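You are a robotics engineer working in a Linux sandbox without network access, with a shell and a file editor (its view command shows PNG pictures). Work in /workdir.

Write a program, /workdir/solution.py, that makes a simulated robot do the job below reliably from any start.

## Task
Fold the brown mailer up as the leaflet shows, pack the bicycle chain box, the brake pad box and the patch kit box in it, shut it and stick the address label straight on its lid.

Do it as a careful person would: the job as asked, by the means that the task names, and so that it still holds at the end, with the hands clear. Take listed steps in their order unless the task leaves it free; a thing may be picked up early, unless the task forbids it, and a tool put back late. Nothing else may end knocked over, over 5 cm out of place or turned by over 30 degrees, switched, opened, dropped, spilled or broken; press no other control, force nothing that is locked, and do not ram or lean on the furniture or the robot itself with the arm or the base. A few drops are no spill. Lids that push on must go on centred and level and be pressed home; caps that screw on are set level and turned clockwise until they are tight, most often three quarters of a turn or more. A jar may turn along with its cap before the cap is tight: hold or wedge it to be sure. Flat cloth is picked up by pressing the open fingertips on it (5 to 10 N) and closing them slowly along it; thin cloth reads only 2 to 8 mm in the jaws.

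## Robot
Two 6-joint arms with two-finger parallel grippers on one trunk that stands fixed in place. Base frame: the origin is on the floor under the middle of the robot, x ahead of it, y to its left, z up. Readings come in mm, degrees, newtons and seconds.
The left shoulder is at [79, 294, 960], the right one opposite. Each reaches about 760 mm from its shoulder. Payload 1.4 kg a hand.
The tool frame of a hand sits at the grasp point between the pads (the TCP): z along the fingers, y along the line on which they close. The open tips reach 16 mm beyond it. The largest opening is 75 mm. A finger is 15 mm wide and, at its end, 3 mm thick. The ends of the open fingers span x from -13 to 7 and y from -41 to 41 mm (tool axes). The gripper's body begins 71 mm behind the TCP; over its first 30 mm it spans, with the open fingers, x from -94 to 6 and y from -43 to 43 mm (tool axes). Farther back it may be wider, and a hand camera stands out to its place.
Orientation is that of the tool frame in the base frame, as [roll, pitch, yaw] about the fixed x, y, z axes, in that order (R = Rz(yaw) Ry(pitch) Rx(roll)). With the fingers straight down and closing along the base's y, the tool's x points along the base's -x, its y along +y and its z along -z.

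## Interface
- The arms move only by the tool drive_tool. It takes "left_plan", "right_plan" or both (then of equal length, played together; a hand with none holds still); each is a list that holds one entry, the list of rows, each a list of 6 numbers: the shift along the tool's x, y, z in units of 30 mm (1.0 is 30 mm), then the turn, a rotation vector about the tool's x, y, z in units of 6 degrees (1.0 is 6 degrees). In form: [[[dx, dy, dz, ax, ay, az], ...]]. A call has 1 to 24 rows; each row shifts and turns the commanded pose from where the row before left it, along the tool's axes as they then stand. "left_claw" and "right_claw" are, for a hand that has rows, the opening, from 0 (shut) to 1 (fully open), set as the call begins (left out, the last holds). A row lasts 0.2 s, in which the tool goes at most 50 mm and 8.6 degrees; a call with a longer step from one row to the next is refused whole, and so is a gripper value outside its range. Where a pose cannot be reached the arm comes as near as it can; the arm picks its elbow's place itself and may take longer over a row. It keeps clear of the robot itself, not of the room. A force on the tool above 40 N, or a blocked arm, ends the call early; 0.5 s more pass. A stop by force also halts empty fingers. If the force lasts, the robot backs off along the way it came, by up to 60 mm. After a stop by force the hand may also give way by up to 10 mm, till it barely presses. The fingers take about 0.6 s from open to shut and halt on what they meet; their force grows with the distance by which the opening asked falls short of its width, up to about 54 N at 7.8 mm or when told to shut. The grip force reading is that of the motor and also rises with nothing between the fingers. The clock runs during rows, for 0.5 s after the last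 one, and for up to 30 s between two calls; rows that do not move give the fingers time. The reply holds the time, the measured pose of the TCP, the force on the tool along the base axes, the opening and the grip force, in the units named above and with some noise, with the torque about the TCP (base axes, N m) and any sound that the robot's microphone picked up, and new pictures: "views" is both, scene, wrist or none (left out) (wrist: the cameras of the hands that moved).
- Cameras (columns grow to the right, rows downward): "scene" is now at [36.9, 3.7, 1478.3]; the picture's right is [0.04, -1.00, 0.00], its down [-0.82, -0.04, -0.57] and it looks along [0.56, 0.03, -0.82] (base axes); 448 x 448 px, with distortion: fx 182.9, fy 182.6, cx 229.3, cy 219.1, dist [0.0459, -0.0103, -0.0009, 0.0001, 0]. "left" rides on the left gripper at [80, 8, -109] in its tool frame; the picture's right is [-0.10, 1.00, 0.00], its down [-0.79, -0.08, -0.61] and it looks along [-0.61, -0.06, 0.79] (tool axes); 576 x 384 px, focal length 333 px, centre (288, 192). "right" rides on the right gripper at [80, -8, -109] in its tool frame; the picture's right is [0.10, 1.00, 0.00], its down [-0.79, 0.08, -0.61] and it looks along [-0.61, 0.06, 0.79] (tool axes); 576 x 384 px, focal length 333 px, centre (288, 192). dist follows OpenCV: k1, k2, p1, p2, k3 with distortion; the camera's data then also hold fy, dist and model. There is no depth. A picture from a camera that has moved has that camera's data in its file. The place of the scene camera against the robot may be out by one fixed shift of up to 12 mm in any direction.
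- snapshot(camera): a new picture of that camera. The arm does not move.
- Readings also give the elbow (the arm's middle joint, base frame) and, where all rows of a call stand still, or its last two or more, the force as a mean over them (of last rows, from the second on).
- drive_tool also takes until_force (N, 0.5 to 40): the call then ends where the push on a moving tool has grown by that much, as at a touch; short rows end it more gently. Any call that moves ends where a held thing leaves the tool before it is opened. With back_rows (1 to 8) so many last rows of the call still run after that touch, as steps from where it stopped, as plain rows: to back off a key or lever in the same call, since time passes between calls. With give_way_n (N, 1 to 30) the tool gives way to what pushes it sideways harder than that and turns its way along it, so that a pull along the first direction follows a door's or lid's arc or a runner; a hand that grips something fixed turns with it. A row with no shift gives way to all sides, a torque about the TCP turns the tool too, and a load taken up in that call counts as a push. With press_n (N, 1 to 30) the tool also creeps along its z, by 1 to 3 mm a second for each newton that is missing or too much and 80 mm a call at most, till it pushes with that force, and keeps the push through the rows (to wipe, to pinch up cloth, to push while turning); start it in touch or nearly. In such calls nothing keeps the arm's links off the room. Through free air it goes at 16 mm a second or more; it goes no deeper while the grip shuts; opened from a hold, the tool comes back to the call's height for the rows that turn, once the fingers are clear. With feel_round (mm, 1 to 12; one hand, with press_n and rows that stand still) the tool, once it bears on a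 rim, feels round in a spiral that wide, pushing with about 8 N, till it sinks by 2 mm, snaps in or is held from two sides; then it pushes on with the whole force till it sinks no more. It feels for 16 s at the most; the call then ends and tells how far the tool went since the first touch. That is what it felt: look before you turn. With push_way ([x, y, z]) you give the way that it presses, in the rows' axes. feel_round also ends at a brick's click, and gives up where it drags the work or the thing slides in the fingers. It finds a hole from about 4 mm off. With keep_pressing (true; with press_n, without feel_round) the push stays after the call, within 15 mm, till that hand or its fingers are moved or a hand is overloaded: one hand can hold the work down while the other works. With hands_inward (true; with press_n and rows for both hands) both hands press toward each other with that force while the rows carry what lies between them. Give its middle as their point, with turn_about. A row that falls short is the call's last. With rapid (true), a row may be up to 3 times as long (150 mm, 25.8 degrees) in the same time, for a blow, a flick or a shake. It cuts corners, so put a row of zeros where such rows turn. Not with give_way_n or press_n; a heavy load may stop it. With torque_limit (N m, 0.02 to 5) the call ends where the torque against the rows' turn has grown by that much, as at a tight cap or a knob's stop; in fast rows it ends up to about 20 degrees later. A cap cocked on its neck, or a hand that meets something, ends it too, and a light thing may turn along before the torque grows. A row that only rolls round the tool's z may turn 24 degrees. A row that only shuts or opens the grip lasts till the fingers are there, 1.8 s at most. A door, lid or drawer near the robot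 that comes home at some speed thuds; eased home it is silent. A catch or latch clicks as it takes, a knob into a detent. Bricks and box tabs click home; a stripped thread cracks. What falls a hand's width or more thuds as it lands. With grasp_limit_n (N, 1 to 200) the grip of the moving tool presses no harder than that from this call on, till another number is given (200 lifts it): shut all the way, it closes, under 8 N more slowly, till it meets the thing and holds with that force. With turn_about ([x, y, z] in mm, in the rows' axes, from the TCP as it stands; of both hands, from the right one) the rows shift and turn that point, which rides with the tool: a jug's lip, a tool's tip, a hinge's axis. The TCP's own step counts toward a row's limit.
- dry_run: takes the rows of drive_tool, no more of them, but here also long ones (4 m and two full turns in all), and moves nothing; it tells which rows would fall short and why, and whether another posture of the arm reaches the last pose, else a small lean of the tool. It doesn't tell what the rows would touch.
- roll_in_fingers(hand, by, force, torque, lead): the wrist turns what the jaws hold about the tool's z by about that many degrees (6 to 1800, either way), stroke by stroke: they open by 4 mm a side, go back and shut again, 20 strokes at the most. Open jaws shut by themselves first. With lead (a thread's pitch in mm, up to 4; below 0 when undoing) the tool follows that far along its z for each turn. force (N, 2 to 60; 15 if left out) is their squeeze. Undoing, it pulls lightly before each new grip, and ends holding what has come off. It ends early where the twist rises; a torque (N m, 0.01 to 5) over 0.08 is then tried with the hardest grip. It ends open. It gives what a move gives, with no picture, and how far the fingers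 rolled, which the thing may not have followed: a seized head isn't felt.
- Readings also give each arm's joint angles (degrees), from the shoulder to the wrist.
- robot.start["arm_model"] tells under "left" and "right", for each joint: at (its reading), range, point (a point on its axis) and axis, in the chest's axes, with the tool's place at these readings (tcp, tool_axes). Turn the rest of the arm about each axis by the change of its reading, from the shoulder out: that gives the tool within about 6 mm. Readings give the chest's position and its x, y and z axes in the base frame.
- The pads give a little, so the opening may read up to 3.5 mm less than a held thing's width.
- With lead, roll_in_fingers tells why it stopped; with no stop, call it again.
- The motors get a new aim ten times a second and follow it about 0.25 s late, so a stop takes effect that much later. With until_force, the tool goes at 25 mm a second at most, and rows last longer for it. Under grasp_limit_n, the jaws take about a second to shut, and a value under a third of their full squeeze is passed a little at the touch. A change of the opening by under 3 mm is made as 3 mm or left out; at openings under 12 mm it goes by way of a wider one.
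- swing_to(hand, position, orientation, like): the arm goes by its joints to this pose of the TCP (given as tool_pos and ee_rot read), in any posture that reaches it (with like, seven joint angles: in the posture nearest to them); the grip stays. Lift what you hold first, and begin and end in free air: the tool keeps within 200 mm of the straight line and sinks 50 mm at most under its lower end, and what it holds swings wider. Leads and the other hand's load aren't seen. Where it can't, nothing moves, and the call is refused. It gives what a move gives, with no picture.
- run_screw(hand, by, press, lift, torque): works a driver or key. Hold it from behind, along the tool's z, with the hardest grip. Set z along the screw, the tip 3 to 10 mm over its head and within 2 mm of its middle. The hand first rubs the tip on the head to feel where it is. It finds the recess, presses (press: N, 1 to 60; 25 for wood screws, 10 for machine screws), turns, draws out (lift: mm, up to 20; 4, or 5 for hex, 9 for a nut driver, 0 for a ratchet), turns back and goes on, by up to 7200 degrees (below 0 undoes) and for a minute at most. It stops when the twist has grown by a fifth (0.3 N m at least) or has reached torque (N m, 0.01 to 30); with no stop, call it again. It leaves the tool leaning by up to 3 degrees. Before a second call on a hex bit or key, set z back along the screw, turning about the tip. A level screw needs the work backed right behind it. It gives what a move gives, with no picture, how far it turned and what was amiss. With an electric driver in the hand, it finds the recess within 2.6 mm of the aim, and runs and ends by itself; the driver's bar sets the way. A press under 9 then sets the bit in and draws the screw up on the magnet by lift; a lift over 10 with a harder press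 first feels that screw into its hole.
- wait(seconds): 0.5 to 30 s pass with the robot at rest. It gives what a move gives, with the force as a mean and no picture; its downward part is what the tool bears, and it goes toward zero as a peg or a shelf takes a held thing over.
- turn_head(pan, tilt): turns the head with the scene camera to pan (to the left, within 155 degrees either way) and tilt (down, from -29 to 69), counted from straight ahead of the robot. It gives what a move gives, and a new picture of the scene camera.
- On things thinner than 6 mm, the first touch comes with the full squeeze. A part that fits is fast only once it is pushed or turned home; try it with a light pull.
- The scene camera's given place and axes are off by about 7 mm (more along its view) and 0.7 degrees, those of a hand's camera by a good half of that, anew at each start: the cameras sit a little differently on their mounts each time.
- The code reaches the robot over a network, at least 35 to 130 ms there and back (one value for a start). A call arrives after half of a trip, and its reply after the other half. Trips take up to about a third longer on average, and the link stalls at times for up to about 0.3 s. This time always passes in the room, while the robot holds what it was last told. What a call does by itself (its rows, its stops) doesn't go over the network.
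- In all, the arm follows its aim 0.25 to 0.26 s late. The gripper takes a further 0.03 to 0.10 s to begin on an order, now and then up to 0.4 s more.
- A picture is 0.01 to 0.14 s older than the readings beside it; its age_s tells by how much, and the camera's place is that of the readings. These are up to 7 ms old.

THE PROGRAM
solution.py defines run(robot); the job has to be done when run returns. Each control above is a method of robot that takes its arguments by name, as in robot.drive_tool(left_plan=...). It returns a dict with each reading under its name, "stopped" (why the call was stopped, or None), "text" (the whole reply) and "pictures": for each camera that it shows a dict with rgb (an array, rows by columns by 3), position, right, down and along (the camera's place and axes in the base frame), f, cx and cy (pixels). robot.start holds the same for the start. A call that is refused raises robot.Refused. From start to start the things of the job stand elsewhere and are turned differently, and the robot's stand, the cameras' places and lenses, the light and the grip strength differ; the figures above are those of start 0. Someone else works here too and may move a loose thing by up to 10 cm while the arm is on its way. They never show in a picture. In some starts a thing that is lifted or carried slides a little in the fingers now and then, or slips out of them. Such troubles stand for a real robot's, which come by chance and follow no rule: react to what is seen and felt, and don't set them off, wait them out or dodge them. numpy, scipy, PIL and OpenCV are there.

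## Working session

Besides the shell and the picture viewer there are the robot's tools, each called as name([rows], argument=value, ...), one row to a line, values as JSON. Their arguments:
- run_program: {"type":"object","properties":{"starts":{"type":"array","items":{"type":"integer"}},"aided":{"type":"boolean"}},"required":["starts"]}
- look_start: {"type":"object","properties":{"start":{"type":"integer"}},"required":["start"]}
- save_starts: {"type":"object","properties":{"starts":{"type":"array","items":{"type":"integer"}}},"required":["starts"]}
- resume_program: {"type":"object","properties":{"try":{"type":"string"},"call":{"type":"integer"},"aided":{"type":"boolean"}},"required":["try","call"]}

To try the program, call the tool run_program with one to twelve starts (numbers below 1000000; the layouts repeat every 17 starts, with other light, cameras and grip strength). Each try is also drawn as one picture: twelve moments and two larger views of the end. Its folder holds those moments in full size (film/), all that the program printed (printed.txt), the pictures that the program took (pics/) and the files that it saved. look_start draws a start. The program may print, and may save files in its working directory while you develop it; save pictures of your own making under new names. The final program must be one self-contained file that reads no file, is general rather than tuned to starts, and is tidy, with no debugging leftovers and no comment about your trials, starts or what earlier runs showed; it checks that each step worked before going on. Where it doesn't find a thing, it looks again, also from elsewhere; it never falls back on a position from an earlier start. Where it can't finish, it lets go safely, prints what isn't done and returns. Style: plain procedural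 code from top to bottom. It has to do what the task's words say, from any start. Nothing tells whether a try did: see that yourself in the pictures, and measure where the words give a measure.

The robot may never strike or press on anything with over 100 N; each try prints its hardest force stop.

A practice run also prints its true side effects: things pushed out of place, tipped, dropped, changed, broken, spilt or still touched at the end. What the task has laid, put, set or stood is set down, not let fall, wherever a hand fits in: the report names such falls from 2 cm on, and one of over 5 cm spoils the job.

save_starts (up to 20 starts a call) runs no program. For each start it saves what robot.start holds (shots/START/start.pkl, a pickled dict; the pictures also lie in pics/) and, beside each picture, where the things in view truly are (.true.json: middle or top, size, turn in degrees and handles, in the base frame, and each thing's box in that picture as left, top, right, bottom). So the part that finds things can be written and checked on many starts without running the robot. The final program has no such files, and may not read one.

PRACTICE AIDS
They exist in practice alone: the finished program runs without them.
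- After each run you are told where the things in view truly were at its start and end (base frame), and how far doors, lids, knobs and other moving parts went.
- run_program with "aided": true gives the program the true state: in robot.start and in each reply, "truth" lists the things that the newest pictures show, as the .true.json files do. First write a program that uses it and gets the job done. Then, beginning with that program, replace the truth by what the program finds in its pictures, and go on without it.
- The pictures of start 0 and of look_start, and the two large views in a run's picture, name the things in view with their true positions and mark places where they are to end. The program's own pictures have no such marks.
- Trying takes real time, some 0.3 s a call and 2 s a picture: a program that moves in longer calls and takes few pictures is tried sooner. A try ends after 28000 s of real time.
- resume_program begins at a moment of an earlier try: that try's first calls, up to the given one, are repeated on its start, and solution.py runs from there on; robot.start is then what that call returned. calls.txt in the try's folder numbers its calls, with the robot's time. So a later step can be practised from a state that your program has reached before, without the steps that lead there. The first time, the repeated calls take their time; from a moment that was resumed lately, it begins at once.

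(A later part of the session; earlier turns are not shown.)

run_program(starts=[612,613,615,617,619,620,621,622,625,626,627,628], aided=true)

```text
start 612: the program ran to its end; ended at 1459 s after 915 calls; force stops 0; side effects: none; picture: runs/105_start612/film.png
truly, at the start (base frame, mm): brown mailer middle [489.0, -9.0, 751.0], turned -64.0 degrees; bicycle chain box middle [526.0, 278.0, 760.0], turned 155.0 degrees; brown mailer inside top [493.0, -7.0, 753.0], turned -64.0 degrees; brake pad box middle [481.0, 412.0, 759.0], turned -81.0 degrees; patch kit box middle [412.0, -264.0, 760.0], turned -2.0 degrees; address label middle [525.0, -269.0, 826.0], turned -106.0 degrees; paint shaker start button middle [483.0, 620.0, 910.0], slid to -0.0 (shut 0.0, open 3.0); shaker hood middle [561.0, 690.0, 1065.0], turned to -0.0 degrees (shut 0.0, open 100.0); label feeder middle [576.0, -283.0, 787.0], turned -106.0 degrees; shaker carriage middle [590.0, 690.0, 971.0], slid to 0.0 (shut -12.0, open 12.0); brown mailer left inner wall middle [412.0, 150.0, 751.0], turned to -0.0 degrees (shut 90.0, open 0.0); brown mailer right front ear middle [468.0, -137.0, 751.0], turned to -0.0 degrees (shut 90.0, open 0.0); brown mailer left wall top middle [425.0, 123.0, 751.0], turned to -0.0 degrees (shut 90.0, open 0.0)
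truly, at the end (base frame, mm): address label middle [414.0, 39.0, 806.0], turned -100.0 degrees; brown mailer left wall top middle [428.0, 144.0, 806.0], turned to 93.6 degrees (shut 90.0, open 0.0); brown mailer left outer wall middle [428.0, 147.0, 779.0], turned to 89.5 degrees (shut 90.0, open 0.0); brown mailer left inner wall middle [427.0, 140.0, 779.0], turned to 85.6 degrees (shut 90.0, open 0.0); brown mailer front wall middle [365.0, 68.0, 779.0], turned to 89.1 degrees (shut 90.0, open 0.0); brown mailer tuck flap middle [368.0, 67.0, 778.0], turned to 88.0 degrees (shut 90.0, open 0.0); brown mailer lid middle [414.0, 60.0, 804.0], turned to 91.5 degrees (shut 90.0, open 0.0); brown mailer right wall top middle [400.0, -24.0, 807.0], turned to 85.1 degrees (shut 90.0, open 0.0); brown mailer right outer wall middle [400.0, -28.0, 779.0], turned to 89.5 degrees (shut 90.0, open 0.0); brown mailer right inner wall middle [401.0, -21.0, 780.0], turned to 94.2 degrees (shut 90.0, open 0.0); brown mailer back wall middle [462.0, 52.0, 779.0], turned to 91.3 degrees (shut 90.0, open 0.0); label feeder middle [577.0, -284.0, 787.0], turned -106.0 degrees
truly, parts that move: paint shaker start button slides from 0 (shut) to 3 (open) mm: -0 at the start, -0 to -0 on the way, -0 at the end; shaker hood turns from 0 (shut) to 100 (open) degrees: -0 at the start, -0 to -0 on the way, -0 at the end; shaker carriage slides from -12 (shut) to 12 (open) mm: 0 at the start, 0 to 0 on the way, 0 at the end; brown mailer left inner wall turns from 90 (shut) to 0 (open) degrees: -0 at the start, -0 to 109.3 on the way, 85.6 at the end; brown mailer right front ear turns from 90 (shut) to 0 (open) degrees: -0 at the start, -28.1 to 136.4 on the way, 89.4 at the end; brown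 mailer left wall top turns from 90 (shut) to 0 (open) degrees: -0 at the start, -0 to 99.4 on the way, 93.6 at the end; brown mailer left front ear turns from 90 (shut) to 0 (open) degrees: -0 at the start, -28.1 to 136.6 on the way, 89.4 at the end; brown mailer left outer wall turns from 90 (shut) to 0 (open) degrees: -0 at the start, -0 to 90.5 on the way, 89.5 at the end
The mailer is packed, shut and labelled.

start 613: the program ran to its end; ended at 1568 s after 996 calls; force stops 0; side effects: none; picture: runs/105_start613/film.png
truly, at the start (base frame, mm): brown mailer middle [370.0, -9.0, 751.0], turned -98.0 degrees; bicycle chain box middle [367.0, 281.0, 760.0], turned -141.0 degrees; brown mailer inside top [374.0, -10.0, 753.0], turned -98.0 degrees; brake pad box middle [512.0, 241.0, 759.0], turned -166.0 degrees; patch kit box middle [328.0, -309.0, 760.0], turned 170.0 degrees; address label middle [419.0, -367.0, 826.0], turned -91.0 degrees; brown mailer left front ear middle [311.0, 106.0, 751.0], turned to -0.0 degrees (shut 90.0, open 0.0); brown mailer right wall top middle [349.0, -155.0, 751.0], turned to -0.0 degrees (shut 90.0, open 0.0); brown mailer right front ear middle [281.0, -104.0, 751.0], turned to -0.0 degrees (shut 90.0, open 0.0); brown mailer right outer wall middle [353.0, -124.0, 751.0], turned to -0.0 degrees (shut 90.0, open 0.0); brown mailer right inner wall middle [345.0, -185.0, 751.0], turned to -0.0 degrees (shut 90.0, open 0.0); brown mailer left outer wall middle [386.0, 105.0, 751.0], turned to -0.0 degrees (shut 90.0, open 0.0); brown mailer left wall top middle [391.0, 136.0, 751.0], turned to -0.0 degrees (shut 90.0, open 0.0); brown mailer left inner wall middle [395.0, 166.0, 751.0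], turned to -0.0 degrees (shut 90.0, open 0.0); brown mailer front wall middle [294.0, 1.0, 751.0], turned to 0.0 degrees (shut 90.0, open 0.0); brown mailer right back ear middle [429.0, -125.0, 751.0], turned to 0.0 degrees (shut 90.0, open 0.0)
truly, at the end (base frame, mm): address label middle [412.0, 44.0, 806.0], turned -91.0 degrees; brown mailer left wall top middle [412.0, 150.0, 806.0], turned to 93.4 degrees (shut 90.0, open 0.0); brown mailer left outer wall middle [412.0, 153.0, 779.0], turned to 89.5 degrees (shut 90.0, open 0.0); brown mailer left inner wall middle [412.0, 146.0, 779.0], turned to 85.8 degrees (shut 90.0, open 0.0); brown mailer left lid wing middle [413.0, 141.0, 784.0], turned to 91.8 degrees (shut 90.0, open 0.0); label feeder middle [473.0, -368.0, 787.0], turned -92.0 degrees; brown mailer front wall middle [361.0, 66.0, 779.0], turned to 89.1 degrees (shut 90.0, open 0.0); brown mailer tuck flap middle [364.0, 66.0, 778.0], turned to 88.0 degrees (shut 90.0, open 0.0); brown mailer lid middle [410.0, 65.0, 804.0], turned to 91.5 degrees (shut 90.0, open 0.0); brown mailer right wall top middle [408.0, -20.0, 807.0], turned to 85.3 degrees (shut 90.0, open 0.0); brown mailer right outer wall middle [408.0, -24.0, 779.0], turned to 89.5 degrees (shut 90.0, open 0.0); brown mailer back wall middle [458.0, 64.0, 779.0], turned to 91.3 degrees (shut 90.0, open 0.0); brown mailer right inner wall middle [408.0, -17.0, 780.0], turned to 93.9 degrees (shut 90.0, open 0.0); shaker hood middle [461.0, 640.0, 1065.0], turned to -0.0 degrees (shut 0.0, open 100.0); shaker carriage middle [490.0, 640.0, 971.0], slid to 0.0 (shut -12.0, open 12.0)
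truly, parts that move: brown mailer left front ear turns from 90 (shut) to 0 (open) degrees: -0 at the start, -27.5 to 137.6 on the way, 89.4 at the end; brown mailer right wall top turns from 90 (shut) to 0 (open) degrees: -0 at the start, -0 to 98.9 on the way, 85.3 at the end; brown mailer right front ear turns from 90 (shut) to 0 (open) degrees: -0 at the start, -27.5 to 136.5 on the way, 89.4 at the end; brown mailer right outer wall turns from 90 (shut) to 0 (open) degrees: -0 at the start, -0 to 91.2 on the way, 89.5 at the end; brown mailer right inner wall turns from 90 (shut) to 0 (open) degrees: -0 at the start, -0 to 107.7 on the way, 93.9 at the end; brown mailer left outer wall turns from 90 (shut) to 0 (open) degrees: -0 at the start, -0 to 90.5 on the way, 89.5 at the end; brown mailer left wall top turns from 90 (shut) to 0 (open) degrees: -0 at the start, -0 to 98.9 on the way, 93.4 at the end; brown mailer left inner wall turns from 90 (shut) to 0 (open) degrees: -0 at the start, -0 to 110.5 on the way, 85.8 at the end
Trouble while moving the bicycle chain box aside: the bicycle chain box is not between the fingers
The mailer is packed, shut and labelled.

start 615: the program ran to its end; ended at 1669 s after 1047 calls; force stops 0; side effects: none; picture: runs/105_start615/film.png
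truly, at the start (base frame, mm): brown mailer middle [450.0, 140.0, 751.0], turned -102.0 degrees; bicycle chain box middle [445.0, 431.0, 760.0], turned 139.0 degrees; brown mailer inside top [454.0, 139.0, 753.0], turned -102.0 degrees; brake pad box middle [559.0, 384.0, 759.0], turned -171.0 degrees; patch kit box middle [432.0, -236.0, 760.0], turned 15.0 degrees; brown mailer right front ear middle [354.0, 52.0, 751.0], turned to -0.0 degrees (shut 90.0, open 0.0); brown mailer right inner wall middle [413.0, -33.0, 751.0], turned to -0.0 degrees (shut 90.0, open 0.0); brown mailer right wall top middle [419.0, -3.0, 751.0], turned to -0.0 degrees (shut 90.0, open 0.0); brown mailer right outer wall middle [426.0, 27.0, 751.0], turned to -0.0 degrees (shut 90.0, open 0.0); brown mailer front wall middle [376.0, 156.0, 751.0], turned to 0.0 degrees (shut 90.0, open 0.0); brown mailer left front ear middle [399.0, 260.0, 751.0], turned to -0.0 degrees (shut 90.0, open 0.0); brown mailer right back ear middle [501.0, 21.0, 751.0], turned to 0.0 degrees (shut 90.0, open 0.0); brown mailer left outer wall middle [474.0, 254.0, 751.0], turned to -0.0 degrees (shut 90.0, open 0.0); brown mailer left wall top middle [481.0, 284.0, 751.0], turned to -0.0 degrees (shut 90.0, open 0.0); brown mailer left inner wall middle [487.0, 313.0, 751.0], turned to -0.0 degrees (shut 90.0, open 0.0); brown mailer back wall middle [525.0, 124.0, 751.0], turned to -0.0 degrees (shut 90.0, open 0.0)
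truly, at the end (base frame, mm): address label middle [410.0, 57.0, 806.0], turned -88.0 degrees; brown mailer left wall top middle [408.0, 161.0, 806.0], turned to 94.0 degrees (shut 90.0, open 0.0); brown mailer left outer wall middle [408.0, 164.0, 779.0], turned to 89.5 degrees (shut 90.0, open 0.0); brown mailer left inner wall middle [408.0, 157.0, 779.0], turned to 85.2 degrees (shut 90.0, open 0.0); brown mailer front wall middle [358.0, 76.0, 779.0], turned to 89.1 degrees (shut 90.0, open 0.0); brown mailer tuck flap middle [361.0, 76.0, 778.0], turned to 88.0 degrees (shut 90.0, open 0.0); brown mailer lid middle [407.0, 76.0, 804.0], turned to 91.5 degrees (shut 90.0, open 0.0); brown mailer back wall middle [456.0, 75.0, 779.0], turned to 91.3 degrees (shut 90.0, open 0.0); brown mailer right wall top middle [407.0, -9.0, 807.0], turned to 87.1 degrees (shut 90.0, open 0.0); brown mailer right outer wall middle [407.0, -13.0, 779.0], turned to 89.5 degrees (shut 90.0, open 0.0); brown mailer right inner wall middle [407.0, -6.0, 780.0], turned to 92.1 degrees (shut 90.0, open 0.0)
truly, parts that move: brown mailer right front ear turns from 90 (shut) to 0 (open) degrees: -0 at the start, -30.7 to 136.1 on the way, 89.4 at the end; brown mailer right inner wall turns from 90 (shut) to 0 (open) degrees: -0 at the start, -0.1 to 107.5 on the way, 92.1 at the end; brown mailer right wall top turns from 90 (shut) to 0 (open) degrees: -0 at the start, -0 to 99 on the way, 87.1 at the end; brown mailer right outer wall turns from 90 (shut) to 0 (open) degrees: -0 at the start, -0 to 90.5 on the way, 89.5 at the end; brown mailer front wall turns from 90 (shut) to 0 (open) degrees: 0 at the start, -1.3 to 149.3 on the way, 89.1 at the end; brown mailer left front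 ear turns from 90 (shut) to 0 (open) degrees: -0 at the start, -30.7 to 138.6 on the way, 89.4 at the end; brown mailer right back ear turns from 90 (shut) to 0 (open) degrees: 0 at the start, -4.3 to 144.5 on the way, 89.4 at the end; brown mailer left outer wall turns from 90 (shut) to 0 (open) degrees: -0 at the start, -0 to 90.5 on the way, 89.5 at the end
The mailer is packed, shut and labelled.

start 617: the program ran to its end; ended at 1498 s after 925 calls; force stops 0; side effects: none; picture: runs/105_start617/film.png
truly, at the start (base frame, mm): brown mailer middle [442.0, 130.0, 751.0], turned -99.0 degrees; bicycle chain box middle [641.0, 286.0, 760.0], turned 112.0 degrees; brown mailer inside top [446.0, 129.0, 753.0], turned -99.0 degrees; brake pad box middle [359.0, 370.0, 759.0], turned -67.0 degrees; patch kit box middle [485.0, -286.0, 760.0], turned -64.0 degrees; address label middle [558.0, -169.0, 826.0], turned -76.0 degrees; brown mailer front wall middle [367.0, 141.0, 751.0], turned to 0.0 degrees (shut 90.0, open 0.0); brown mailer left front ear middle [384.0, 246.0, 751.0], turned to -0.0 degrees (shut 90.0, open 0.0); brown mailer right inner wall middle [415.0, -45.0, 751.0], turned to -0.0 degrees (shut 90.0, open 0.0); brown mailer left outer wall middle [460.0, 244.0, 751.0], turned to -0.0 degrees (shut 90.0, open 0.0); brown mailer right wall top middle [420.0, -16.0, 751.0], turned to -0.0 degrees (shut 90.0, open 0.0); brown mailer right front ear middle [352.0, 36.0, 751.0], turned to -0.0 degrees (shut 90.0, open 0.0); brown mailer left wall top middle [465.0, 275.0, 751.0], turned to -0.0 degrees (shut 90.0, open 0.0); brown mailer right outer wall middle [424.0, 15.0, 751.0], turned to -0.0 degrees (shut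 90.0, open 0.0); brown mailer left inner wall middle [469.0, 304.0, 751.0], turned to -0.0 degrees (shut 90.0, open 0.0); brown mailer back wall middle [518.0, 118.0, 751.0], turned to -0.0 degrees (shut 90.0, open 0.0)
truly, at the end (base frame, mm): address label middle [410.0, 56.0, 806.0], turned -90.0 degrees; brown mailer left wall top middle [410.0, 161.0, 806.0], turned to 93.8 degrees (shut 90.0, open 0.0); brown mailer left outer wall middle [410.0, 165.0, 779.0], turned to 89.5 degrees (shut 90.0, open 0.0); brown mailer left inner wall middle [410.0, 157.0, 779.0], turned to 85.5 degrees (shut 90.0, open 0.0); brown mailer front wall middle [360.0, 77.0, 779.0], turned to 89.1 degrees (shut 90.0, open 0.0); brown mailer tuck flap middle [363.0, 77.0, 778.0], turned to 88.0 degrees (shut 90.0, open 0.0); brown mailer lid middle [410.0, 76.0, 804.0], turned to 91.5 degrees (shut 90.0, open 0.0); brown mailer back wall middle [458.0, 75.0, 779.0], turned to 91.3 degrees (shut 90.0, open 0.0); brown mailer right wall top middle [408.0, -9.0, 807.0], turned to 84.6 degrees (shut 90.0, open 0.0); brown mailer right outer wall middle [408.0, -13.0, 779.0], turned to 89.5 degrees (shut 90.0, open 0.0); brown mailer right inner wall middle [408.0, -5.0, 780.0], turned to 94.6 degrees (shut 90.0, open 0.0); label feeder middle [609.0, -157.0, 787.0], turned -76.0 degrees
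truly, parts that move: brown mailer front wall turns from 90 (shut) to 0 (open) degrees: 0 at the start, -0.1 to 148.1 on the way, 89.1 at the end; brown mailer left front ear turns from 90 (shut) to 0 (open) degrees: -0 at the start, -27.7 to 136.5 on the way, 89.4 at the end; brown mailer right inner wall turns from 90 (shut) to 0 (open) degrees: -0 at the start, -0.1 to 105.3 on the way, 94.6 at the end; brown mailer left outer wall turns from 90 (shut) to 0 (open) degrees: -0 at the start, -0 to 90.5 on the way, 89.5 at the end; brown mailer right wall top turns from 90 (shut) to 0 (open) degrees: -0 at the start, -0 to 99.1 on the way, 84.6 at the end; brown mailer right front ear turns from 90 (shut) to 0 (open) degrees: -0 at the start, -27.7 to 136.6 on the way, 89.4 at the end; brown mailer left wall top turns from 90 (shut) to 0 (open) degrees: -0 at the start, -0 to 99.2 on the way, 93.8 at the end; brown mailer right outer wall turns from 90 (shut) to 0 (open) degrees: -0 at the start, -0 to 91 on the way, 89.5 at the end
The mailer is packed, shut and labelled.

start 619: the program ran to its end; ended at 1312 s after 805 calls; force stops 0; side effects: none; picture: runs/105_start619/film.png
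truly, at the start (base frame, mm): brown mailer middle [444.0, -48.0, 751.0], turned -53.0 degrees; bicycle chain box middle [360.0, 280.0, 760.0], turned -56.0 degrees; brown mailer inside top [447.0, -46.0, 753.0], turned -53.0 degrees; brake pad box middle [469.0, 208.0, 759.0], turned -97.0 degrees; patch kit box middle [326.0, -269.0, 760.0], turned -115.0 degrees; address label middle [441.0, -313.0, 826.0], turned -92.0 degrees; brown mailer left inner wall middle [338.0, 93.0, 751.0], turned to -0.0 degrees (shut 90.0, open 0.0); brown mailer left wall top middle [356.0, 69.0, 751.0], turned to -0.0 degrees (shut 90.0, open 0.0); brown mailer left outer wall middle [375.0, 45.0, 751.0], turned to -0.0 degrees (shut 90.0, open 0.0); brown mailer left front ear middle [320.0, -8.0, 751.0], turned to -0.0 degrees (shut 90.0, open 0.0); brown mailer right front ear middle [447.0, -178.0, 751.0], turned to -0.0 degrees (shut 90.0, open 0.0); brown mailer front wall middle [383.0, -94.0, 751.0], turned to 0.0 degrees (shut 90.0, open 0.0); brown mailer left back ear middle [441.0, 82.0, 751.0], turned to 0.0 degrees (shut 90.0, open 0.0); label feeder middle [494.0, -315.0, 787.0], turned -92.0 degrees; brown mailer right outer wall middle [513.0, -141.0, 751.0], turned to -0.0 degrees (shut 90.0, open 0.0); brown mailer left lid wing middle [508.0, 120.0, 751.0], turned to 0.0 degrees (shut 90.0, open 0.0)
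truly, at the end (base frame, mm): brown mailer middle [418.0, 82.0, 751.0], turned -97.0 degrees; bicycle chain box middle [430.0, 79.0, 763.0], turned 84.0 degrees; brown mailer inside top [421.0, 82.0, 753.0], turned -97.0 degrees; brake pad box middle [430.0, 106.0, 782.0], turned -7.0 degrees; patch kit box middle [424.0, 56.0, 783.0], turned 173.0 degrees; address label middle [441.0, -313.0, 826.0], turned -92.0 degrees; brown mailer left inner wall middle [431.0, 187.0, 804.0], turned to 61.6 degrees (shut 90.0, open 0.0); brown mailer left wall top middle [434.0, 212.0, 790.0], turned to 54.9 degrees (shut 90.0, open 0.0); brown mailer left front ear middle [401.0, 172.0, 777.0], turned to 84.6 degrees (shut 90.0, open 0.0); brown mailer left outer wall middle [431.0, 191.0, 769.0], turned to 39.5 degrees (shut 90.0, open 0.0); brown mailer left lid wing middle [481.0, 172.0, 854.0], turned to -0.4 degrees (shut 90.0, open 0.0); brown mailer front wall middle [369.0, 89.0, 779.0], turned to 90.0 degrees (shut 90.0, open 0.0); label feeder middle [494.0, -315.0, 787.0], turned -92.0 degrees; brown mailer left back ear middle [457.0, 166.0, 778.0], turned to 83.3 degrees (shut 90.0, open 0.0); brown mailer tuck flap middle [471.0, 76.0, 925.0], turned to -0.0 degrees (shut 90.0, open 0.0); brown mailer lid middle [469.0, 76.0, 854.0], turned to -0.6 degrees (shut 90.0, open 0.0)
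truly, parts that move: brown mailer left inner wall turns from 90 (shut) to 0 (open) degrees: -0 at the start, -0 to 109 on the way, 61.6 at the end; brown mailer left wall top turns from 90 (shut) to 0 (open) degrees: -0 at the start, -0 to 97.6 on the way, 54.9 at the end; brown mailer left outer wall turns from 90 (shut) to 0 (open) degrees: -0 at the start, -0 to 90.4 on the way, 39.5 at the end; brown mailer left front ear turns from 90 (shut) to 0 (open) degrees: -0 at the start, -26.8 to 140.2 on the way, 84.6 at the end; brown mailer right front ear turns from 90 (shut) to 0 (open) degrees: -0 at the start, -26.8 to 139.9 on the way, 89.4 at the end; brown mailer front wall turns from 90 (shut) to 0 (open) degrees: 0 at the start, 0 to 147.8 on the way, 90 at the end; brown mailer left back ear turns from 90 (shut) to 0 (open) degrees: 0 at the start, -17.8 to 142.9 on the way, 83.3 at the end; brown mailer right outer wall turns from 90 (shut) to 0 (open) degrees: -0 at the start, -0 to 90.6 on the way, 89.5 at the end
Trouble while packing the brake pad box: the brake pad box is not where it was seen
Trouble while folding the right wing: the side wall is not between the fingers
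Trouble while folding the right wing: the mailer is not where it was seen
Trouble while folding the right wing: the mailer is not where it was seen
Trouble while folding the right wing: the mailer is not where it was seen
Trouble while folding the right wing: the mailer is not where it was seen
Trouble while folding the right wing: the side wall is not between the fingers
Stopping: folding the right wing did not succeed
Not done: the lid is not shut; the label is not stuck on

start 620: the program ran to its end; ended at 1774 s after 1057 calls; force stops 0; side effects: none; picture: runs/105_start620/film.png
truly, at the start (base frame, mm): brown mailer middle [466.0, 161.0, 751.0], turned -124.0 degrees; bicycle chain box middle [405.0, 350.0, 760.0], turned 107.0 degrees; brown mailer inside top [469.0, 158.0, 753.0], turned -124.0 degrees; brake pad box middle [566.0, 394.0, 759.0], turned 160.0 degrees; patch kit box middle [435.0, -244.0, 760.0], turned 12.0 degrees; address label middle [553.0, -142.0, 826.0], turned -93.0 degrees; brown mailer front wall middle [403.0, 203.0, 751.0], turned to 0.0 degrees (shut 90.0, open 0.0); brown mailer right inner wall middle [367.0, 14.0, 751.0], turned to -0.0 degrees (shut 90.0, open 0.0); brown mailer right front ear middle [344.0, 115.0, 751.0], turned to -0.0 degrees (shut 90.0, open 0.0); brown mailer left front ear middle [463.0, 291.0, 751.0], turned to -0.0 degrees (shut 90.0, open 0.0); brown mailer right wall top middle [384.0, 39.0, 751.0], turned to -0.0 degrees (shut 90.0, open 0.0); brown mailer right outer wall middle [401.0, 65.0, 751.0], turned to -0.0 degrees (shut 90.0, open 0.0); brown mailer left outer wall middle [531.0, 257.0, 751.0], turned to -0.0 degrees (shut 90.0, open 0.0); brown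 mailer left wall top middle [548.0, 282.0, 751.0], turned to -0.0 degrees (shut 90.0, open 0.0); brown mailer right back ear middle [469.0, 31.0, 751.0], turned to 0.0 degrees (shut 90.0, open 0.0); brown mailer back wall middle [529.0, 118.0, 751.0], turned to -0.0 degrees (shut 90.0, open 0.0)
truly, at the end (base frame, mm): address label middle [393.0, 69.0, 806.0], turned -96.0 degrees; brown mailer left wall top middle [403.0, 176.0, 806.0], turned to 94.0 degrees (shut 90.0, open 0.0); brown mailer left outer wall middle [403.0, 179.0, 779.0], turned to 89.5 degrees (shut 90.0, open 0.0); brown mailer left inner wall middle [403.0, 172.0, 779.0], turned to 85.2 degrees (shut 90.0, open 0.0); brown mailer front wall middle [345.0, 96.0, 779.0], turned to 89.1 degrees (shut 90.0, open 0.0); brown mailer tuck flap middle [348.0, 96.0, 778.0], turned to 88.0 degrees (shut 90.0, open 0.0); brown mailer lid middle [395.0, 91.0, 804.0], turned to 91.5 degrees (shut 90.0, open 0.0); brown mailer back wall middle [443.0, 86.0, 779.0], turned to 91.3 degrees (shut 90.0, open 0.0); brown mailer right wall top middle [386.0, 6.0, 807.0], turned to 84.9 degrees (shut 90.0, open 0.0); brown mailer right inner wall middle [386.0, 10.0, 780.0], turned to 94.3 degrees (shut 90.0, open 0.0); brown mailer right outer wall middle [386.0, 3.0, 779.0], turned to 89.5 degrees (shut 90.0, open 0.0); label feeder middle [608.0, -151.0, 787.0], turned -87.0 degrees
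truly, parts that move: brown mailer front wall turns from 90 (shut) to 0 (open) degrees: 0 at the start, -0.5 to 148.6 on the way, 89.1 at the end; brown mailer right inner wall turns from 90 (shut) to 0 (open) degrees: -0 at the start, -0.1 to 103 on the way, 94.3 at the end; brown mailer right front ear turns from 90 (shut) to 0 (open) degrees: -0 at the start, -27.9 to 136.8 on the way, 89.4 at the end; brown mailer left front ear turns from 90 (shut) to 0 (open) degrees: -0 at the start, -27.9 to 139.5 on the way, 89.4 at the end; brown mailer right wall top turns from 90 (shut) to 0 (open) degrees: -0 at the start, -0 to 99.2 on the way, 84.9 at the end; brown mailer right outer wall turns from 90 (shut) to 0 (open) degrees: -0 at the start, -0 to 90.9 on the way, 89.5 at the end; brown mailer left outer wall turns from 90 (shut) to 0 (open) degrees: -0 at the start, -0 to 90.4 on the way, 89.5 at the end; brown mailer left wall top turns from 90 (shut) to 0 (open) degrees: -0 at the start, -0 to 99.2 on the way, 94 at the end
Trouble while moving the bicycle chain box aside: the bicycle chain box is not between the fingers
The mailer is packed, shut and labelled.

start 621: the program ran to its end; ended at 1898 s after 1212 calls; force stops 1, the hardest at 40 N; side effects: post label feed tipped; picture: runs/105_start621/film.png
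truly, at the start (base frame, mm): brown mailer middle [490.0, 159.0, 751.0], turned -114.0 degrees; bicycle chain box middle [536.0, 423.0, 760.0], turned 92.0 degrees; brown mailer inside top [494.0, 157.0, 753.0], turned -114.0 degrees; brake pad box middle [377.0, 361.0, 759.0], turned -174.0 degrees; patch kit box middle [438.0, -170.0, 760.0], turned -178.0 degrees; address label middle [536.0, -156.0, 826.0], turned -124.0 degrees; brown mailer right inner wall middle [418.0, -3.0, 751.0], turned to -0.0 degrees (shut 90.0, open 0.0); brown mailer right front ear middle [378.0, 93.0, 751.0], turned to -0.0 degrees (shut 90.0, open 0.0); brown mailer right wall top middle [430.0, 25.0, 751.0], turned to -0.0 degrees (shut 90.0, open 0.0); brown mailer right outer wall middle [443.0, 53.0, 751.0], turned to -0.0 degrees (shut 90.0, open 0.0); brown mailer front wall middle [421.0, 190.0, 751.0], turned to 0.0 degrees (shut 90.0, open 0.0); brown mailer left front ear middle [465.0, 286.0, 751.0], turned to -0.0 degrees (shut 90.0, open 0.0); brown mailer right back ear middle [515.0, 31.0, 751.0], turned to 0.0 degrees (shut 90.0, open 0.0); brown mailer left outer wall middle [538.0, 264.0, 751.0], turned to -0.0 degrees (shut 90.0, open 0.0); brown mailer left wall top middle [550.0, 293.0, 751.0], turned to -0.0 degrees (shut 90.0, open 0.0); brown mailer right lid wing middle [589.0, 8.0, 751.0], turned to 0.0 degrees (shut 90.0, open 0.0)
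truly, at the end (base frame, mm): address label middle [407.0, -3.0, 808.0], turned -143.0 degrees; label feeder middle [361.0, -237.0, 809.0], turned -102.0 degrees; brown mailer left wall top middle [408.0, 156.0, 806.0], turned to 93.6 degrees (shut 90.0, open 0.0); brown mailer left outer wall middle [407.0, 160.0, 779.0], turned to 89.5 degrees (shut 90.0, open 0.0); brown mailer left inner wall middle [408.0, 153.0, 779.0], turned to 85.7 degrees (shut 90.0, open 0.0); brown mailer left lid wing middle [409.0, 147.0, 785.0], turned to 94.2 degrees (shut 90.0, open 0.0); brown mailer front wall middle [363.0, 69.0, 779.0], turned to 89.3 degrees (shut 90.0, open 0.0); brown mailer tuck flap middle [366.0, 69.0, 778.0], turned to 88.0 degrees (shut 90.0, open 0.0); brown mailer lid middle [412.0, 71.0, 804.0], turned to 91.5 degrees (shut 90.0, open 0.0); brown mailer back wall middle [460.0, 74.0, 779.0], turned to 91.1 degrees (shut 90.0, open 0.0); brown mailer right outer wall middle [416.0, -17.0, 779.0], turned to 89.5 degrees (shut 90.0, open 0.0)
truly, parts that move: brown mailer right inner wall turns from 90 (shut) to 0 (open) degrees: -0 at the start, -0 to 103.2 on the way, 90.8 at the end; brown mailer right front ear turns from 90 (shut) to 0 (open) degrees: -0 at the start, -26.1 to 139.4 on the way, 89.4 at the end; brown mailer right wall top turns from 90 (shut) to 0 (open) degrees: -0 at the start, -0 to 99.2 on the way, 88.4 at the end; brown mailer right outer wall turns from 90 (shut) to 0 (open) degrees: -0 at the start, -0 to 90.6 on the way, 89.5 at the end; brown mailer front wall turns from 90 (shut) to 0 (open) degrees: 0 at the start, 0 to 147.6 on the way, 89.3 at the end; brown mailer left front ear turns from 90 (shut) to 0 (open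) degrees: -0 at the start, -26.1 to 139.6 on the way, 89.4 at the end; brown mailer right back ear turns from 90 (shut) to 0 (open) degrees: 0 at the start, -5 to 146.3 on the way, 89.4 at the end; brown mailer left outer wall turns from 90 (shut) to 0 (open) degrees: -0 at the start, -0 to 90.4 on the way, 89.5 at the end
Trouble while folding the left side wall: the arm was stopped: stopped in row 11 (right hand): the force on the tool passed its limit at 40 N (the readings are from after the stop); the commanded pose is now the measured one
Trouble while laying the label on: the right arm cannot reach there
Trouble while laying the label on: the right arm cannot reach there
Trouble while laying the label on: the right arm cannot reach there
Trouble while laying the label on: the right arm cannot reach there
Trouble while laying the label on: the right arm cannot reach there
Trouble while laying the label on: the right arm cannot reach there
Stopping: laying the label on did not succeed
Not done: the label is not stuck on

start 622: the program ran to its end; ended at 1718 s after 1084 calls; force stops 0; side effects: none; picture: runs/105_start622/film.png
truly, at the start (base frame, mm): brown mailer middle [461.0, 36.0, 751.0], turned -112.0 degrees; bicycle chain box middle [598.0, 227.0, 760.0], turned -74.0 degrees; brown mailer inside top [465.0, 34.0, 753.0], turned -112.0 degrees; brake pad box middle [435.0, 343.0, 759.0], turned 155.0 degrees; patch kit box middle [403.0, -285.0, 760.0], turned 75.0 degrees; address label middle [525.0, -355.0, 826.0], turned -92.0 degrees; brown mailer right inner wall middle [395.0, -128.0, 751.0], turned to -0.0 degrees (shut 90.0, open 0.0); brown mailer right wall top middle [406.0, -100.0, 751.0], turned to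 -0.0 degrees (shut 90.0, open 0.0); brown mailer front wall middle [391.0, 65.0, 751.0], turned to 0.0 degrees (shut 90.0, open 0.0); brown mailer right front ear middle [352.0, -34.0, 751.0], turned to -0.0 degrees (shut 90.0, open 0.0); brown mailer left front ear middle [432.0, 163.0, 751.0], turned to -0.0 degrees (shut 90.0, open 0.0); brown mailer right outer wall middle [418.0, -71.0, 751.0], turned to -0.0 degrees (shut 90.0, open 0.0); brown mailer right back ear middle [491.0, -91.0, 751.0], turned to 0.0 degrees (shut 90.0, open 0.0); brown mailer left outer wall middle [505.0, 143.0, 751.0], turned to -0.0 degrees (shut 90.0, open 0.0); brown mailer left wall top middle [517.0, 172.0, 751.0], turned to -0.0 degrees (shut 90.0, open 0.0); brown mailer left inner wall middle [528.0, 200.0, 751.0], turned to -0.0 degrees (shut 90.0, open 0.0)
truly, at the end (base frame, mm): address label middle [388.0, 40.0, 806.0], turned -85.0 degrees; brown mailer left wall top middle [374.0, 144.0, 806.0], turned to 93.9 degrees (shut 90.0, open 0.0); brown mailer left outer wall middle [374.0, 147.0, 779.0], turned to 89.5 degrees (shut 90.0, open 0.0); brown mailer left inner wall middle [375.0, 140.0, 779.0], turned to 85.3 degrees (shut 90.0, open 0.0); brown mailer front wall middle [332.0, 55.0, 779.0], turned to 89.1 degrees (shut 90.0, open 0.0); brown mailer tuck flap middle [335.0, 55.0, 778.0], turned to 88.0 degrees (shut 90.0, open 0.0); brown mailer lid middle [381.0, 59.0, 804.0], turned to 91.5 degrees (shut 90.0, open 0.0); brown mailer right wall top middle [388.0, -26.0, 807.0], turned to 85.7 degrees (shut 90.0, open 0.0); brown mailer right outer wall middle [388.0, -29.0, 779.0], turned to 89.5 degrees (shut 90.0, open 0.0); brown mailer right inner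 wall middle [388.0, -22.0, 780.0], turned to 93.6 degrees (shut 90.0, open 0.0); brown mailer back wall middle [429.0, 63.0, 779.0], turned to 91.3 degrees (shut 90.0, open 0.0); label feeder middle [578.0, -356.0, 787.0], turned -92.0 degrees
truly, parts that move: brown mailer right inner wall turns from 90 (shut) to 0 (open) degrees: -0 at the start, -0.1 to 105.1 on the way, 93.6 at the end; brown mailer right wall top turns from 90 (shut) to 0 (open) degrees: -0 at the start, -0 to 99.3 on the way, 85.7 at the end; brown mailer front wall turns from 90 (shut) to 0 (open) degrees: 0 at the start, -8.2 to 148.9 on the way, 89.1 at the end; brown mailer right front ear turns from 90 (shut) to 0 (open) degrees: -0 at the start, -28.7 to 137 on the way, 89.4 at the end; brown mailer left front ear turns from 90 (shut) to 0 (open) degrees: -0 at the start, -28.7 to 136.8 on the way, 89.4 at the end; brown mailer right outer wall turns from 90 (shut) to 0 (open) degrees: -0 at the start, -0 to 90.5 on the way, 89.5 at the end; brown mailer right back ear turns from 90 (shut) to 0 (open) degrees: 0 at the start, -5.6 to 141.1 on the way, 89.4 at the end; brown mailer left outer wall turns from 90 (shut) to 0 (open) degrees: -0 at the start, -0 to 90.5 on the way, 89.5 at the end
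Trouble while laying the label on: the mailer is not where it was seen
The mailer is packed, shut and labelled.

start 625: the program ran to its end; ended at 1593 s after 1022 calls; force stops 0; side effects: none; picture: runs/105_start625/film.png
truly, at the start (base frame, mm): brown mailer middle [439.0, 161.0, 751.0], turned -124.0 degrees; bicycle chain box middle [384.0, 372.0, 760.0], turned -35.0 degrees; brown mailer inside top [443.0, 159.0, 753.0], turned -124.0 degrees; brake pad box middle [538.0, 500.0, 759.0], turned 80.0 degrees; patch kit box middle [389.0, -115.0, 760.0], turned 11.0 degrees; address label middle [532.0, -206.0, 826.0], turned -56.0 degrees; brown mailer front wall middle [376.0, 204.0, 751.0], turned to 0.0 degrees (shut 90.0, open 0.0); brown mailer left front ear middle [436.0, 291.0, 751.0], turned to -0.0 degrees (shut 90.0, open 0.0); brown mailer right front ear middle [318.0, 115.0, 751.0], turned to -0.0 degrees (shut 90.0, open 0.0); brown mailer left outer wall middle [504.0, 258.0, 751.0], turned to -0.0 degrees (shut 90.0, open 0.0); brown mailer right outer wall middle [375.0, 65.0, 751.0], turned to -0.0 degrees (shut 90.0, open 0.0); brown mailer left wall top middle [521.0, 284.0, 751.0], turned to -0.0 degrees (shut 90.0, open 0.0); brown mailer right wall top middle [358.0, 39.0, 751.0], turned to -0.0 degrees (shut 90.0, open 0.0); brown mailer left inner wall middle [538.0, 308.0, 751.0], turned to -0.0 degrees (shut 90.0, open 0.0); brown mailer right inner wall middle [341.0, 15.0, 751.0], turned to -0.0 degrees (shut 90.0, open 0.0); brown mailer back wall middle [503.0, 119.0, 751.0], turned to -0.0 degrees (shut 90.0, open 0.0)
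truly, at the end (base frame, mm): address label middle [400.0, 60.0, 806.0], turned -96.0 degrees; brown mailer left wall top middle [412.0, 164.0, 806.0], turned to 94.1 degrees (shut 90.0, open 0.0); brown mailer left outer wall middle [412.0, 167.0, 779.0], turned to 89.5 degrees (shut 90.0, open 0.0); brown mailer left inner wall middle [412.0, 160.0, 779.0], turned to 85.2 degrees (shut 90.0, open 0.0); brown mailer front wall middle [353.0, 85.0, 779.0], turned to 89.1 degrees (shut 90.0, open 0.0); brown mailer tuck flap middle [356.0, 85.0, 778.0], turned to 88.0 degrees (shut 90.0, open 0.0); brown mailer lid middle [402.0, 79.0, 804.0], turned to 91.5 degrees (shut 90.0, open 0.0); brown mailer back wall middle [450.0, 74.0, 779.0], turned to 91.3 degrees (shut 90.0, open 0.0); brown mailer right wall top middle [392.0, -5.0, 807.0], turned to 85.9 degrees (shut 90.0, open 0.0); brown mailer right outer wall middle [392.0, -9.0, 779.0], turned to 89.5 degrees (shut 90.0, open 0.0); brown mailer right inner wall middle [392.0, -2.0, 780.0], turned to 93.4 degrees (shut 90.0, open 0.0); label feeder middle [576.0, -173.0, 787.0], turned -59.0 degrees
truly, parts that move: brown mailer front wall turns from 90 (shut) to 0 (open) degrees: 0 at the start, -0.7 to 147.2 on the way, 89.1 at the end; brown mailer left front ear turns from 90 (shut) to 0 (open) degrees: -0 at the start, -24.9 to 137.5 on the way, 89.4 at the end; brown mailer right front ear turns from 90 (shut) to 0 (open) degrees: -0 at the start, -24.9 to 138.6 on the way, 89.4 at the end; brown mailer left outer wall turns from 90 (shut) to 0 (open) degrees: -0 at the start, -0 to 90.4 on the way, 89.5 at the end; brown mailer right outer wall turns from 90 (shut) to 0 (open) degrees: -0 at the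 start, -0 to 90.5 on the way, 89.5 at the end; brown mailer left wall top turns from 90 (shut) to 0 (open) degrees: -0 at the start, -0 to 99.2 on the way, 94.1 at the end; brown mailer right wall top turns from 90 (shut) to 0 (open) degrees: -0 at the start, -0 to 99.4 on the way, 85.9 at the end; brown mailer left inner wall turns from 90 (shut) to 0 (open) degrees: -0 at the start, -0 to 98.5 on the way, 85.2 at the end
The mailer is packed, shut and labelled.

start 626: the program ran to its end; ended at 1634 s after 1036 calls; force stops 0; side effects: none; picture: runs/105_start626/film.png
truly, at the start (base frame, mm): brown mailer middle [391.0, 9.0, 751.0], turned -75.0 degrees; bicycle chain box middle [347.0, 275.0, 760.0], turned 164.0 degrees; brown mailer inside top [395.0, 10.0, 753.0], turned -75.0 degrees; brake pad box middle [479.0, 351.0, 759.0], turned 74.0 degrees; patch kit box middle [298.0, -409.0, 760.0], turned -71.0 degrees; address label middle [509.0, -216.0, 826.0], turned -91.0 degrees; brown mailer left front ear middle [291.0, 92.0, 751.0], turned to -0.0 degrees (shut 90.0, open 0.0); brown mailer left outer wall middle [361.0, 121.0, 751.0], turned to -0.0 degrees (shut 90.0, open 0.0); brown mailer left wall top middle [353.0, 151.0, 751.0], turned to -0.0 degrees (shut 90.0, open 0.0); brown mailer right front ear middle [346.0, -113.0, 751.0], turned to -0.0 degrees (shut 90.0, open 0.0); brown mailer left inner wall middle [346.0, 180.0, 751.0], turned to -0.0 degrees (shut 90.0, open 0.0); brown mailer right inner wall middle [437.0, -162.0, 751.0], turned to -0.0 degrees (shut 90.0, open 0.0); brown mailer right wall top middle [429.0, -133.0, 751.0], turned to -0.0 degrees (shut 90.0, open 0.0); brown mailer right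 outer wall middle [421.0, -103.0, 751.0], turned to -0.0 degrees (shut 90.0, open 0.0); brown mailer front wall middle [317.0, -11.0, 751.0], turned to 0.0 degrees (shut 90.0, open 0.0); brown mailer left back ear middle [436.0, 131.0, 751.0], turned to 0.0 degrees (shut 90.0, open 0.0)
truly, at the end (base frame, mm): address label middle [414.0, 32.0, 806.0], turned -87.0 degrees; brown mailer left wall top middle [402.0, 139.0, 806.0], turned to 93.7 degrees (shut 90.0, open 0.0); brown mailer left outer wall middle [401.0, 142.0, 779.0], turned to 89.5 degrees (shut 90.0, open 0.0); brown mailer left inner wall middle [402.0, 135.0, 779.0], turned to 85.5 degrees (shut 90.0, open 0.0); brown mailer front wall middle [357.0, 51.0, 779.0], turned to 89.1 degrees (shut 90.0, open 0.0); brown mailer tuck flap middle [360.0, 51.0, 778.0], turned to 88.0 degrees (shut 90.0, open 0.0); brown mailer lid middle [407.0, 54.0, 804.0], turned to 91.5 degrees (shut 90.0, open 0.0); brown mailer right wall top middle [412.0, -31.0, 807.0], turned to 86.4 degrees (shut 90.0, open 0.0); brown mailer right outer wall middle [412.0, -35.0, 779.0], turned to 89.5 degrees (shut 90.0, open 0.0); brown mailer right inner wall middle [411.0, -27.0, 780.0], turned to 92.9 degrees (shut 90.0, open 0.0); brown mailer back wall middle [455.0, 57.0, 779.0], turned to 91.3 degrees (shut 90.0, open 0.0); label feeder middle [562.0, -217.0, 787.0], turned -91.0 degrees; shaker hood middle [461.0, 640.0, 1065.0], turned to -0.0 degrees (shut 0.0, open 100.0); shaker carriage middle [490.0, 640.0, 971.0], slid to 0.0 (shut -12.0, open 12.0)
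truly, parts that move: brown mailer left front ear turns from 90 (shut) to 0 (open) degrees: -0 at the start, -37.4 to 136.5 on the way, 89.4 at the end; brown mailer left outer wall turns from 90 (shut) to 0 (open) degrees: -0 at the start, -0 to 90.4 on the way, 89.5 at the end; brown mailer left wall top turns from 90 (shut) to 0 (open) degrees: -0 at the start, -0 to 99.1 on the way, 93.7 at the end; brown mailer right front ear turns from 90 (shut) to 0 (open) degrees: -0 at the start, -37.4 to 139.3 on the way, 89.4 at the end; brown mailer left inner wall turns from 90 (shut) to 0 (open) degrees: -0 at the start, -0 to 108.2 on the way, 85.5 at the end; brown mailer right inner wall turns from 90 (shut) to 0 (open) degrees: -0 at the start, -0.1 to 101.7 on the way, 92.9 at the end; brown mailer right wall top turns from 90 (shut) to 0 (open) degrees: -0 at the start, -0 to 99.3 on the way, 86.4 at the end; brown mailer right outer wall turns from 90 (shut) to 0 (open) degrees: -0 at the start, -0 to 90.4 on the way, 89.5 at the end
Trouble while packing the brake pad box: the brake pad box is not where it was seen
Trouble while laying the label on: the mailer is not where it was seen
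The mailer is packed, shut and labelled.

start 627: the program ran to its end; ended at 1677 s after 1038 calls; force stops 0; side effects: none; picture: runs/105_start627/film.png
truly, at the start (base frame, mm): brown mailer middle [424.0, 14.0, 751.0], turned -76.0 degrees; bicycle chain box middle [395.0, 282.0, 760.0], turned -135.0 degrees; brown mailer inside top [428.0, 15.0, 753.0], turned -76.0 degrees; brake pad box middle [511.0, 257.0, 759.0], turned -126.0 degrees; patch kit box middle [389.0, -343.0, 760.0], turned 155.0 degrees; address label middle [590.0, -299.0, 826.0], turned -68.0 degrees; paint shaker start button middle [433.0, 520.0, 910.0], slid to -0.0 (shut 0.0, open 3.0); shaker hood middle [511.0, 590.0, 1065.0], turned to -0.0 degrees (shut 0.0, open 100.0); brown mailer right front ear middle [377.0, -107.0, 751.0], turned to -0.0 degrees (shut 90.0, open 0.0); shaker carriage middle [540.0, 590.0, 971.0], slid to 0.0 (shut -12.0, open 12.0); brown mailer front wall middle [350.0, -5.0, 751.0], turned to 0.0 degrees (shut 90.0, open 0.0); brown mailer right outer wall middle [453.0, -98.0, 751.0], turned to -0.0 degrees (shut 90.0, open 0.0); brown mailer right wall top middle [460.0, -128.0, 751.0], turned to -0.0 degrees (shut 90.0, open 0.0); brown mailer right inner wall middle [467.0, -157.0, 751.0], turned to -0.0 degrees (shut 90.0, open 0.0); brown mailer right back ear middle [523.0, -70.0, 751.0], turned to 0.0 degrees (shut 90.0, open 0.0); brown mailer left front ear middle [325.0, 99.0, 751.0], turned to -0.0 degrees (shut 90.0, open 0.0)
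truly, at the end (base frame, mm): address label middle [404.0, 2.0, 806.0], turned -84.0 degrees; brown mailer left wall top middle [390.0, 105.0, 806.0], turned to 93.2 degrees (shut 90.0, open 0.0); brown mailer left outer wall middle [390.0, 109.0, 779.0], turned to 89.5 degrees (shut 90.0, open 0.0); brown mailer left inner wall middle [390.0, 102.0, 779.0], turned to 86.0 degrees (shut 90.0, open 0.0); brown mailer left lid wing middle [392.0, 95.0, 784.0], turned to 97.6 degrees (shut 90.0, open 0.0); brown mailer right wall top middle [407.0, -64.0, 807.0], turned to 85.8 degrees (shut 90.0, open 0.0); brown mailer right outer wall middle [407.0, -68.0, 779.0], turned to 89.5 degrees (shut 90.0, open 0.0); brown mailer right inner wall middle [407.0, -60.0, 780.0], turned to 93.5 degrees (shut 90.0, open 0.0); brown mailer front wall middle [349.0, 16.0, 779.0], turned to 89.1 degrees (shut 90.0, open 0.0); brown mailer tuck flap middle [352.0, 16.0, 778.0], turned to 88.0 degrees (shut 90.0, open 0.0); brown mailer lid middle [399.0, 21.0, 804.0], turned to 91.5 degrees (shut 90.0, open 0.0); brown mailer back wall middle [447.0, 25.0, 779.0], turned to 91.3 degrees (shut 90.0, open 0.0); shaker hood middle [511.0, 590.0, 1065.0], turned to -0.0 degrees (shut 0.0, open 100.0); shaker carriage middle [540.0, 590.0, 971.0], slid to 0.0 (shut -12.0, open 12.0); label feeder middle [640.0, -275.0, 787.0], turned -71.0 degrees
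truly, parts that move: paint shaker start button slides from 0 (shut) to 3 (open) mm: -0 at the start, -0 to -0 on the way, -0 at the end; shaker hood turns from 0 (shut) to 100 (open) degrees: -0 at the start, -0 to -0 on the way, -0 at the end; brown mailer right front ear turns from 90 (shut) to 0 (open) degrees: -0 at the start, -25.4 to 140.3 on the way, 89.4 at the end; shaker carriage slides from -12 (shut) to 12 (open) mm: 0 at the start, 0 to 0 on the way, 0 at the end; brown mailer front wall turns from 90 (shut) to 0 (open) degrees: 0 at the start, -4 to 147.3 on the way, 89.1 at the end; brown mailer right outer wall turns from 90 (shut) to 0 (open) degrees: -0 at the start, -0 to 90.5 on the way, 89.5 at the end; brown mailer right wall top turns from 90 (shut) to 0 (open) degrees: -0 at the start, -0 to 99.3 on the way, 85.8 at the end; brown mailer right inner wall turns from 90 (shut) to 0 (open) degrees: -0 at the start, -0.1 to 106.4 on the way, 93.5 at the end
Trouble while moving the brake pad box aside: the brake pad box is not where it was seen
The mailer is packed, shut and labelled.

start 628: the program ran to its end; ended at 1815 s after 1128 calls; force stops 0; side effects: none; picture: runs/105_start628/film.png
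truly, at the start (base frame, mm): brown mailer middle [437.0, 65.0, 751.0], turned -80.0 degrees; bicycle chain box middle [420.0, 349.0, 760.0], turned 0.0 degrees; brown mailer inside top [441.0, 66.0, 753.0], turned -80.0 degrees; brake pad box middle [551.0, 368.0, 759.0], turned -85.0 degrees; patch kit box middle [367.0, -165.0, 760.0], turned -62.0 degrees; address label middle [537.0, -157.0, 826.0], turned -111.0 degrees; brown mailer left inner wall middle [407.0, 239.0, 751.0], turned to -0.0 degrees (shut 90.0, open 0.0); brown mailer left wall top middle [412.0, 210.0, 751.0], turned to -0.0 degrees (shut 90.0, open 0.0); brown mailer left outer wall middle [418.0, 179.0, 751.0], turned to -0.0 degrees (shut 90.0, open 0.0); brown mailer left front ear middle [345.0, 157.0, 751.0], turned to -0.0 degrees (shut 90.0, open 0.0); brown mailer right front ear middle [380.0, -52.0, 751.0], turned to -0.0 degrees (shut 90.0, open 0.0); brown mailer front wall middle [362.0, 52.0, 751.0], turned to 0.0 degrees (shut 90.0, open 0.0); brown mailer left back ear middle [493.0, 182.0, 751.0], turned to 0.0 degrees (shut 90.0, open 0.0); brown mailer right outer wall middle [456.0, -49.0, 751.0], turned to -0.0 degrees (shut 90.0, open 0.0); brown mailer right wall top middle [461.0, -80.0, 751.0], turned to -0.0 degrees (shut 90.0, open 0.0); brown mailer right inner wall middle [466.0, -109.0, 751.0], turned to -0.0 degrees (shut 90.0, open 0.0)
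truly, at the end (base frame, mm): address label middle [396.0, 60.0, 806.0], turned -88.0 degrees; brown mailer left wall top middle [392.0, 165.0, 806.0], turned to 93.6 degrees (shut 90.0, open 0.0); brown mailer left outer wall middle [392.0, 168.0, 779.0], turned to 89.5 degrees (shut 90.0, open 0.0); brown mailer left inner wall middle [392.0, 161.0, 779.0], turned to 85.7 degrees (shut 90.0, open 0.0); brown mailer front wall middle [346.0, 78.0, 779.0], turned to 89.1 degrees (shut 90.0, open 0.0); brown mailer tuck flap middle [349.0, 78.0, 778.0], turned to 88.0 degrees (shut 90.0, open 0.0); brown mailer lid middle [395.0, 79.0, 804.0], turned to 91.5 degrees (shut 90.0, open 0.0); brown mailer back wall middle [443.0, 81.0, 779.0], turned to 91.3 degrees (shut 90.0, open 0.0); brown mailer right wall top middle [398.0, -6.0, 807.0], turned to 85.3 degrees (shut 90.0, open 0.0); brown mailer right outer wall middle [398.0, -9.0, 779.0], turned to 89.5 degrees (shut 90.0, open 0.0); brown mailer right inner wall middle [397.0, -2.0, 780.0], turned to 93.9 degrees (shut 90.0, open 0.0); label feeder middle [586.0, -176.0, 787.0], turned -111.0 degrees
truly, parts that move: brown mailer left inner wall turns from 90 (shut) to 0 (open) degrees: -0 at the start, -0 to 107.1 on the way, 85.7 at the end; brown mailer left wall top turns from 90 (shut) to 0 (open) degrees: -0 at the start, -0 to 97.7 on the way, 93.6 at the end; brown mailer left outer wall turns from 90 (shut) to 0 (open) degrees: -0 at the start, -0 to 90.4 on the way, 89.5 at the end; brown mailer left front ear turns from 90 (shut) to 0 (open) degrees: -0 at the start, -26.6 to 139.8 on the way, 89.4 at the end; brown mailer right front ear turns from 90 (shut) to 0 (open) degrees: -0 at the start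, -26.6 to 138.2 on the way, 89.4 at the end; brown mailer front wall turns from 90 (shut) to 0 (open) degrees: 0 at the start, -0.1 to 147.7 on the way, 89.1 at the end; brown mailer left back ear turns from 90 (shut) to 0 (open) degrees: 0 at the start, -17.2 to 144.2 on the way, 89.4 at the end; brown mailer right outer wall turns from 90 (shut) to 0 (open) degrees: -0 at the start, -0 to 90.6 on the way, 89.5 at the end
Trouble while packing the patch kit box: the patch kit box is not where it was seen
Trouble while laying the label on: the mailer is not where it was seen
Trouble while laying the label on: the mailer is not where it was seen
The mailer is packed, shut and labelled.
```

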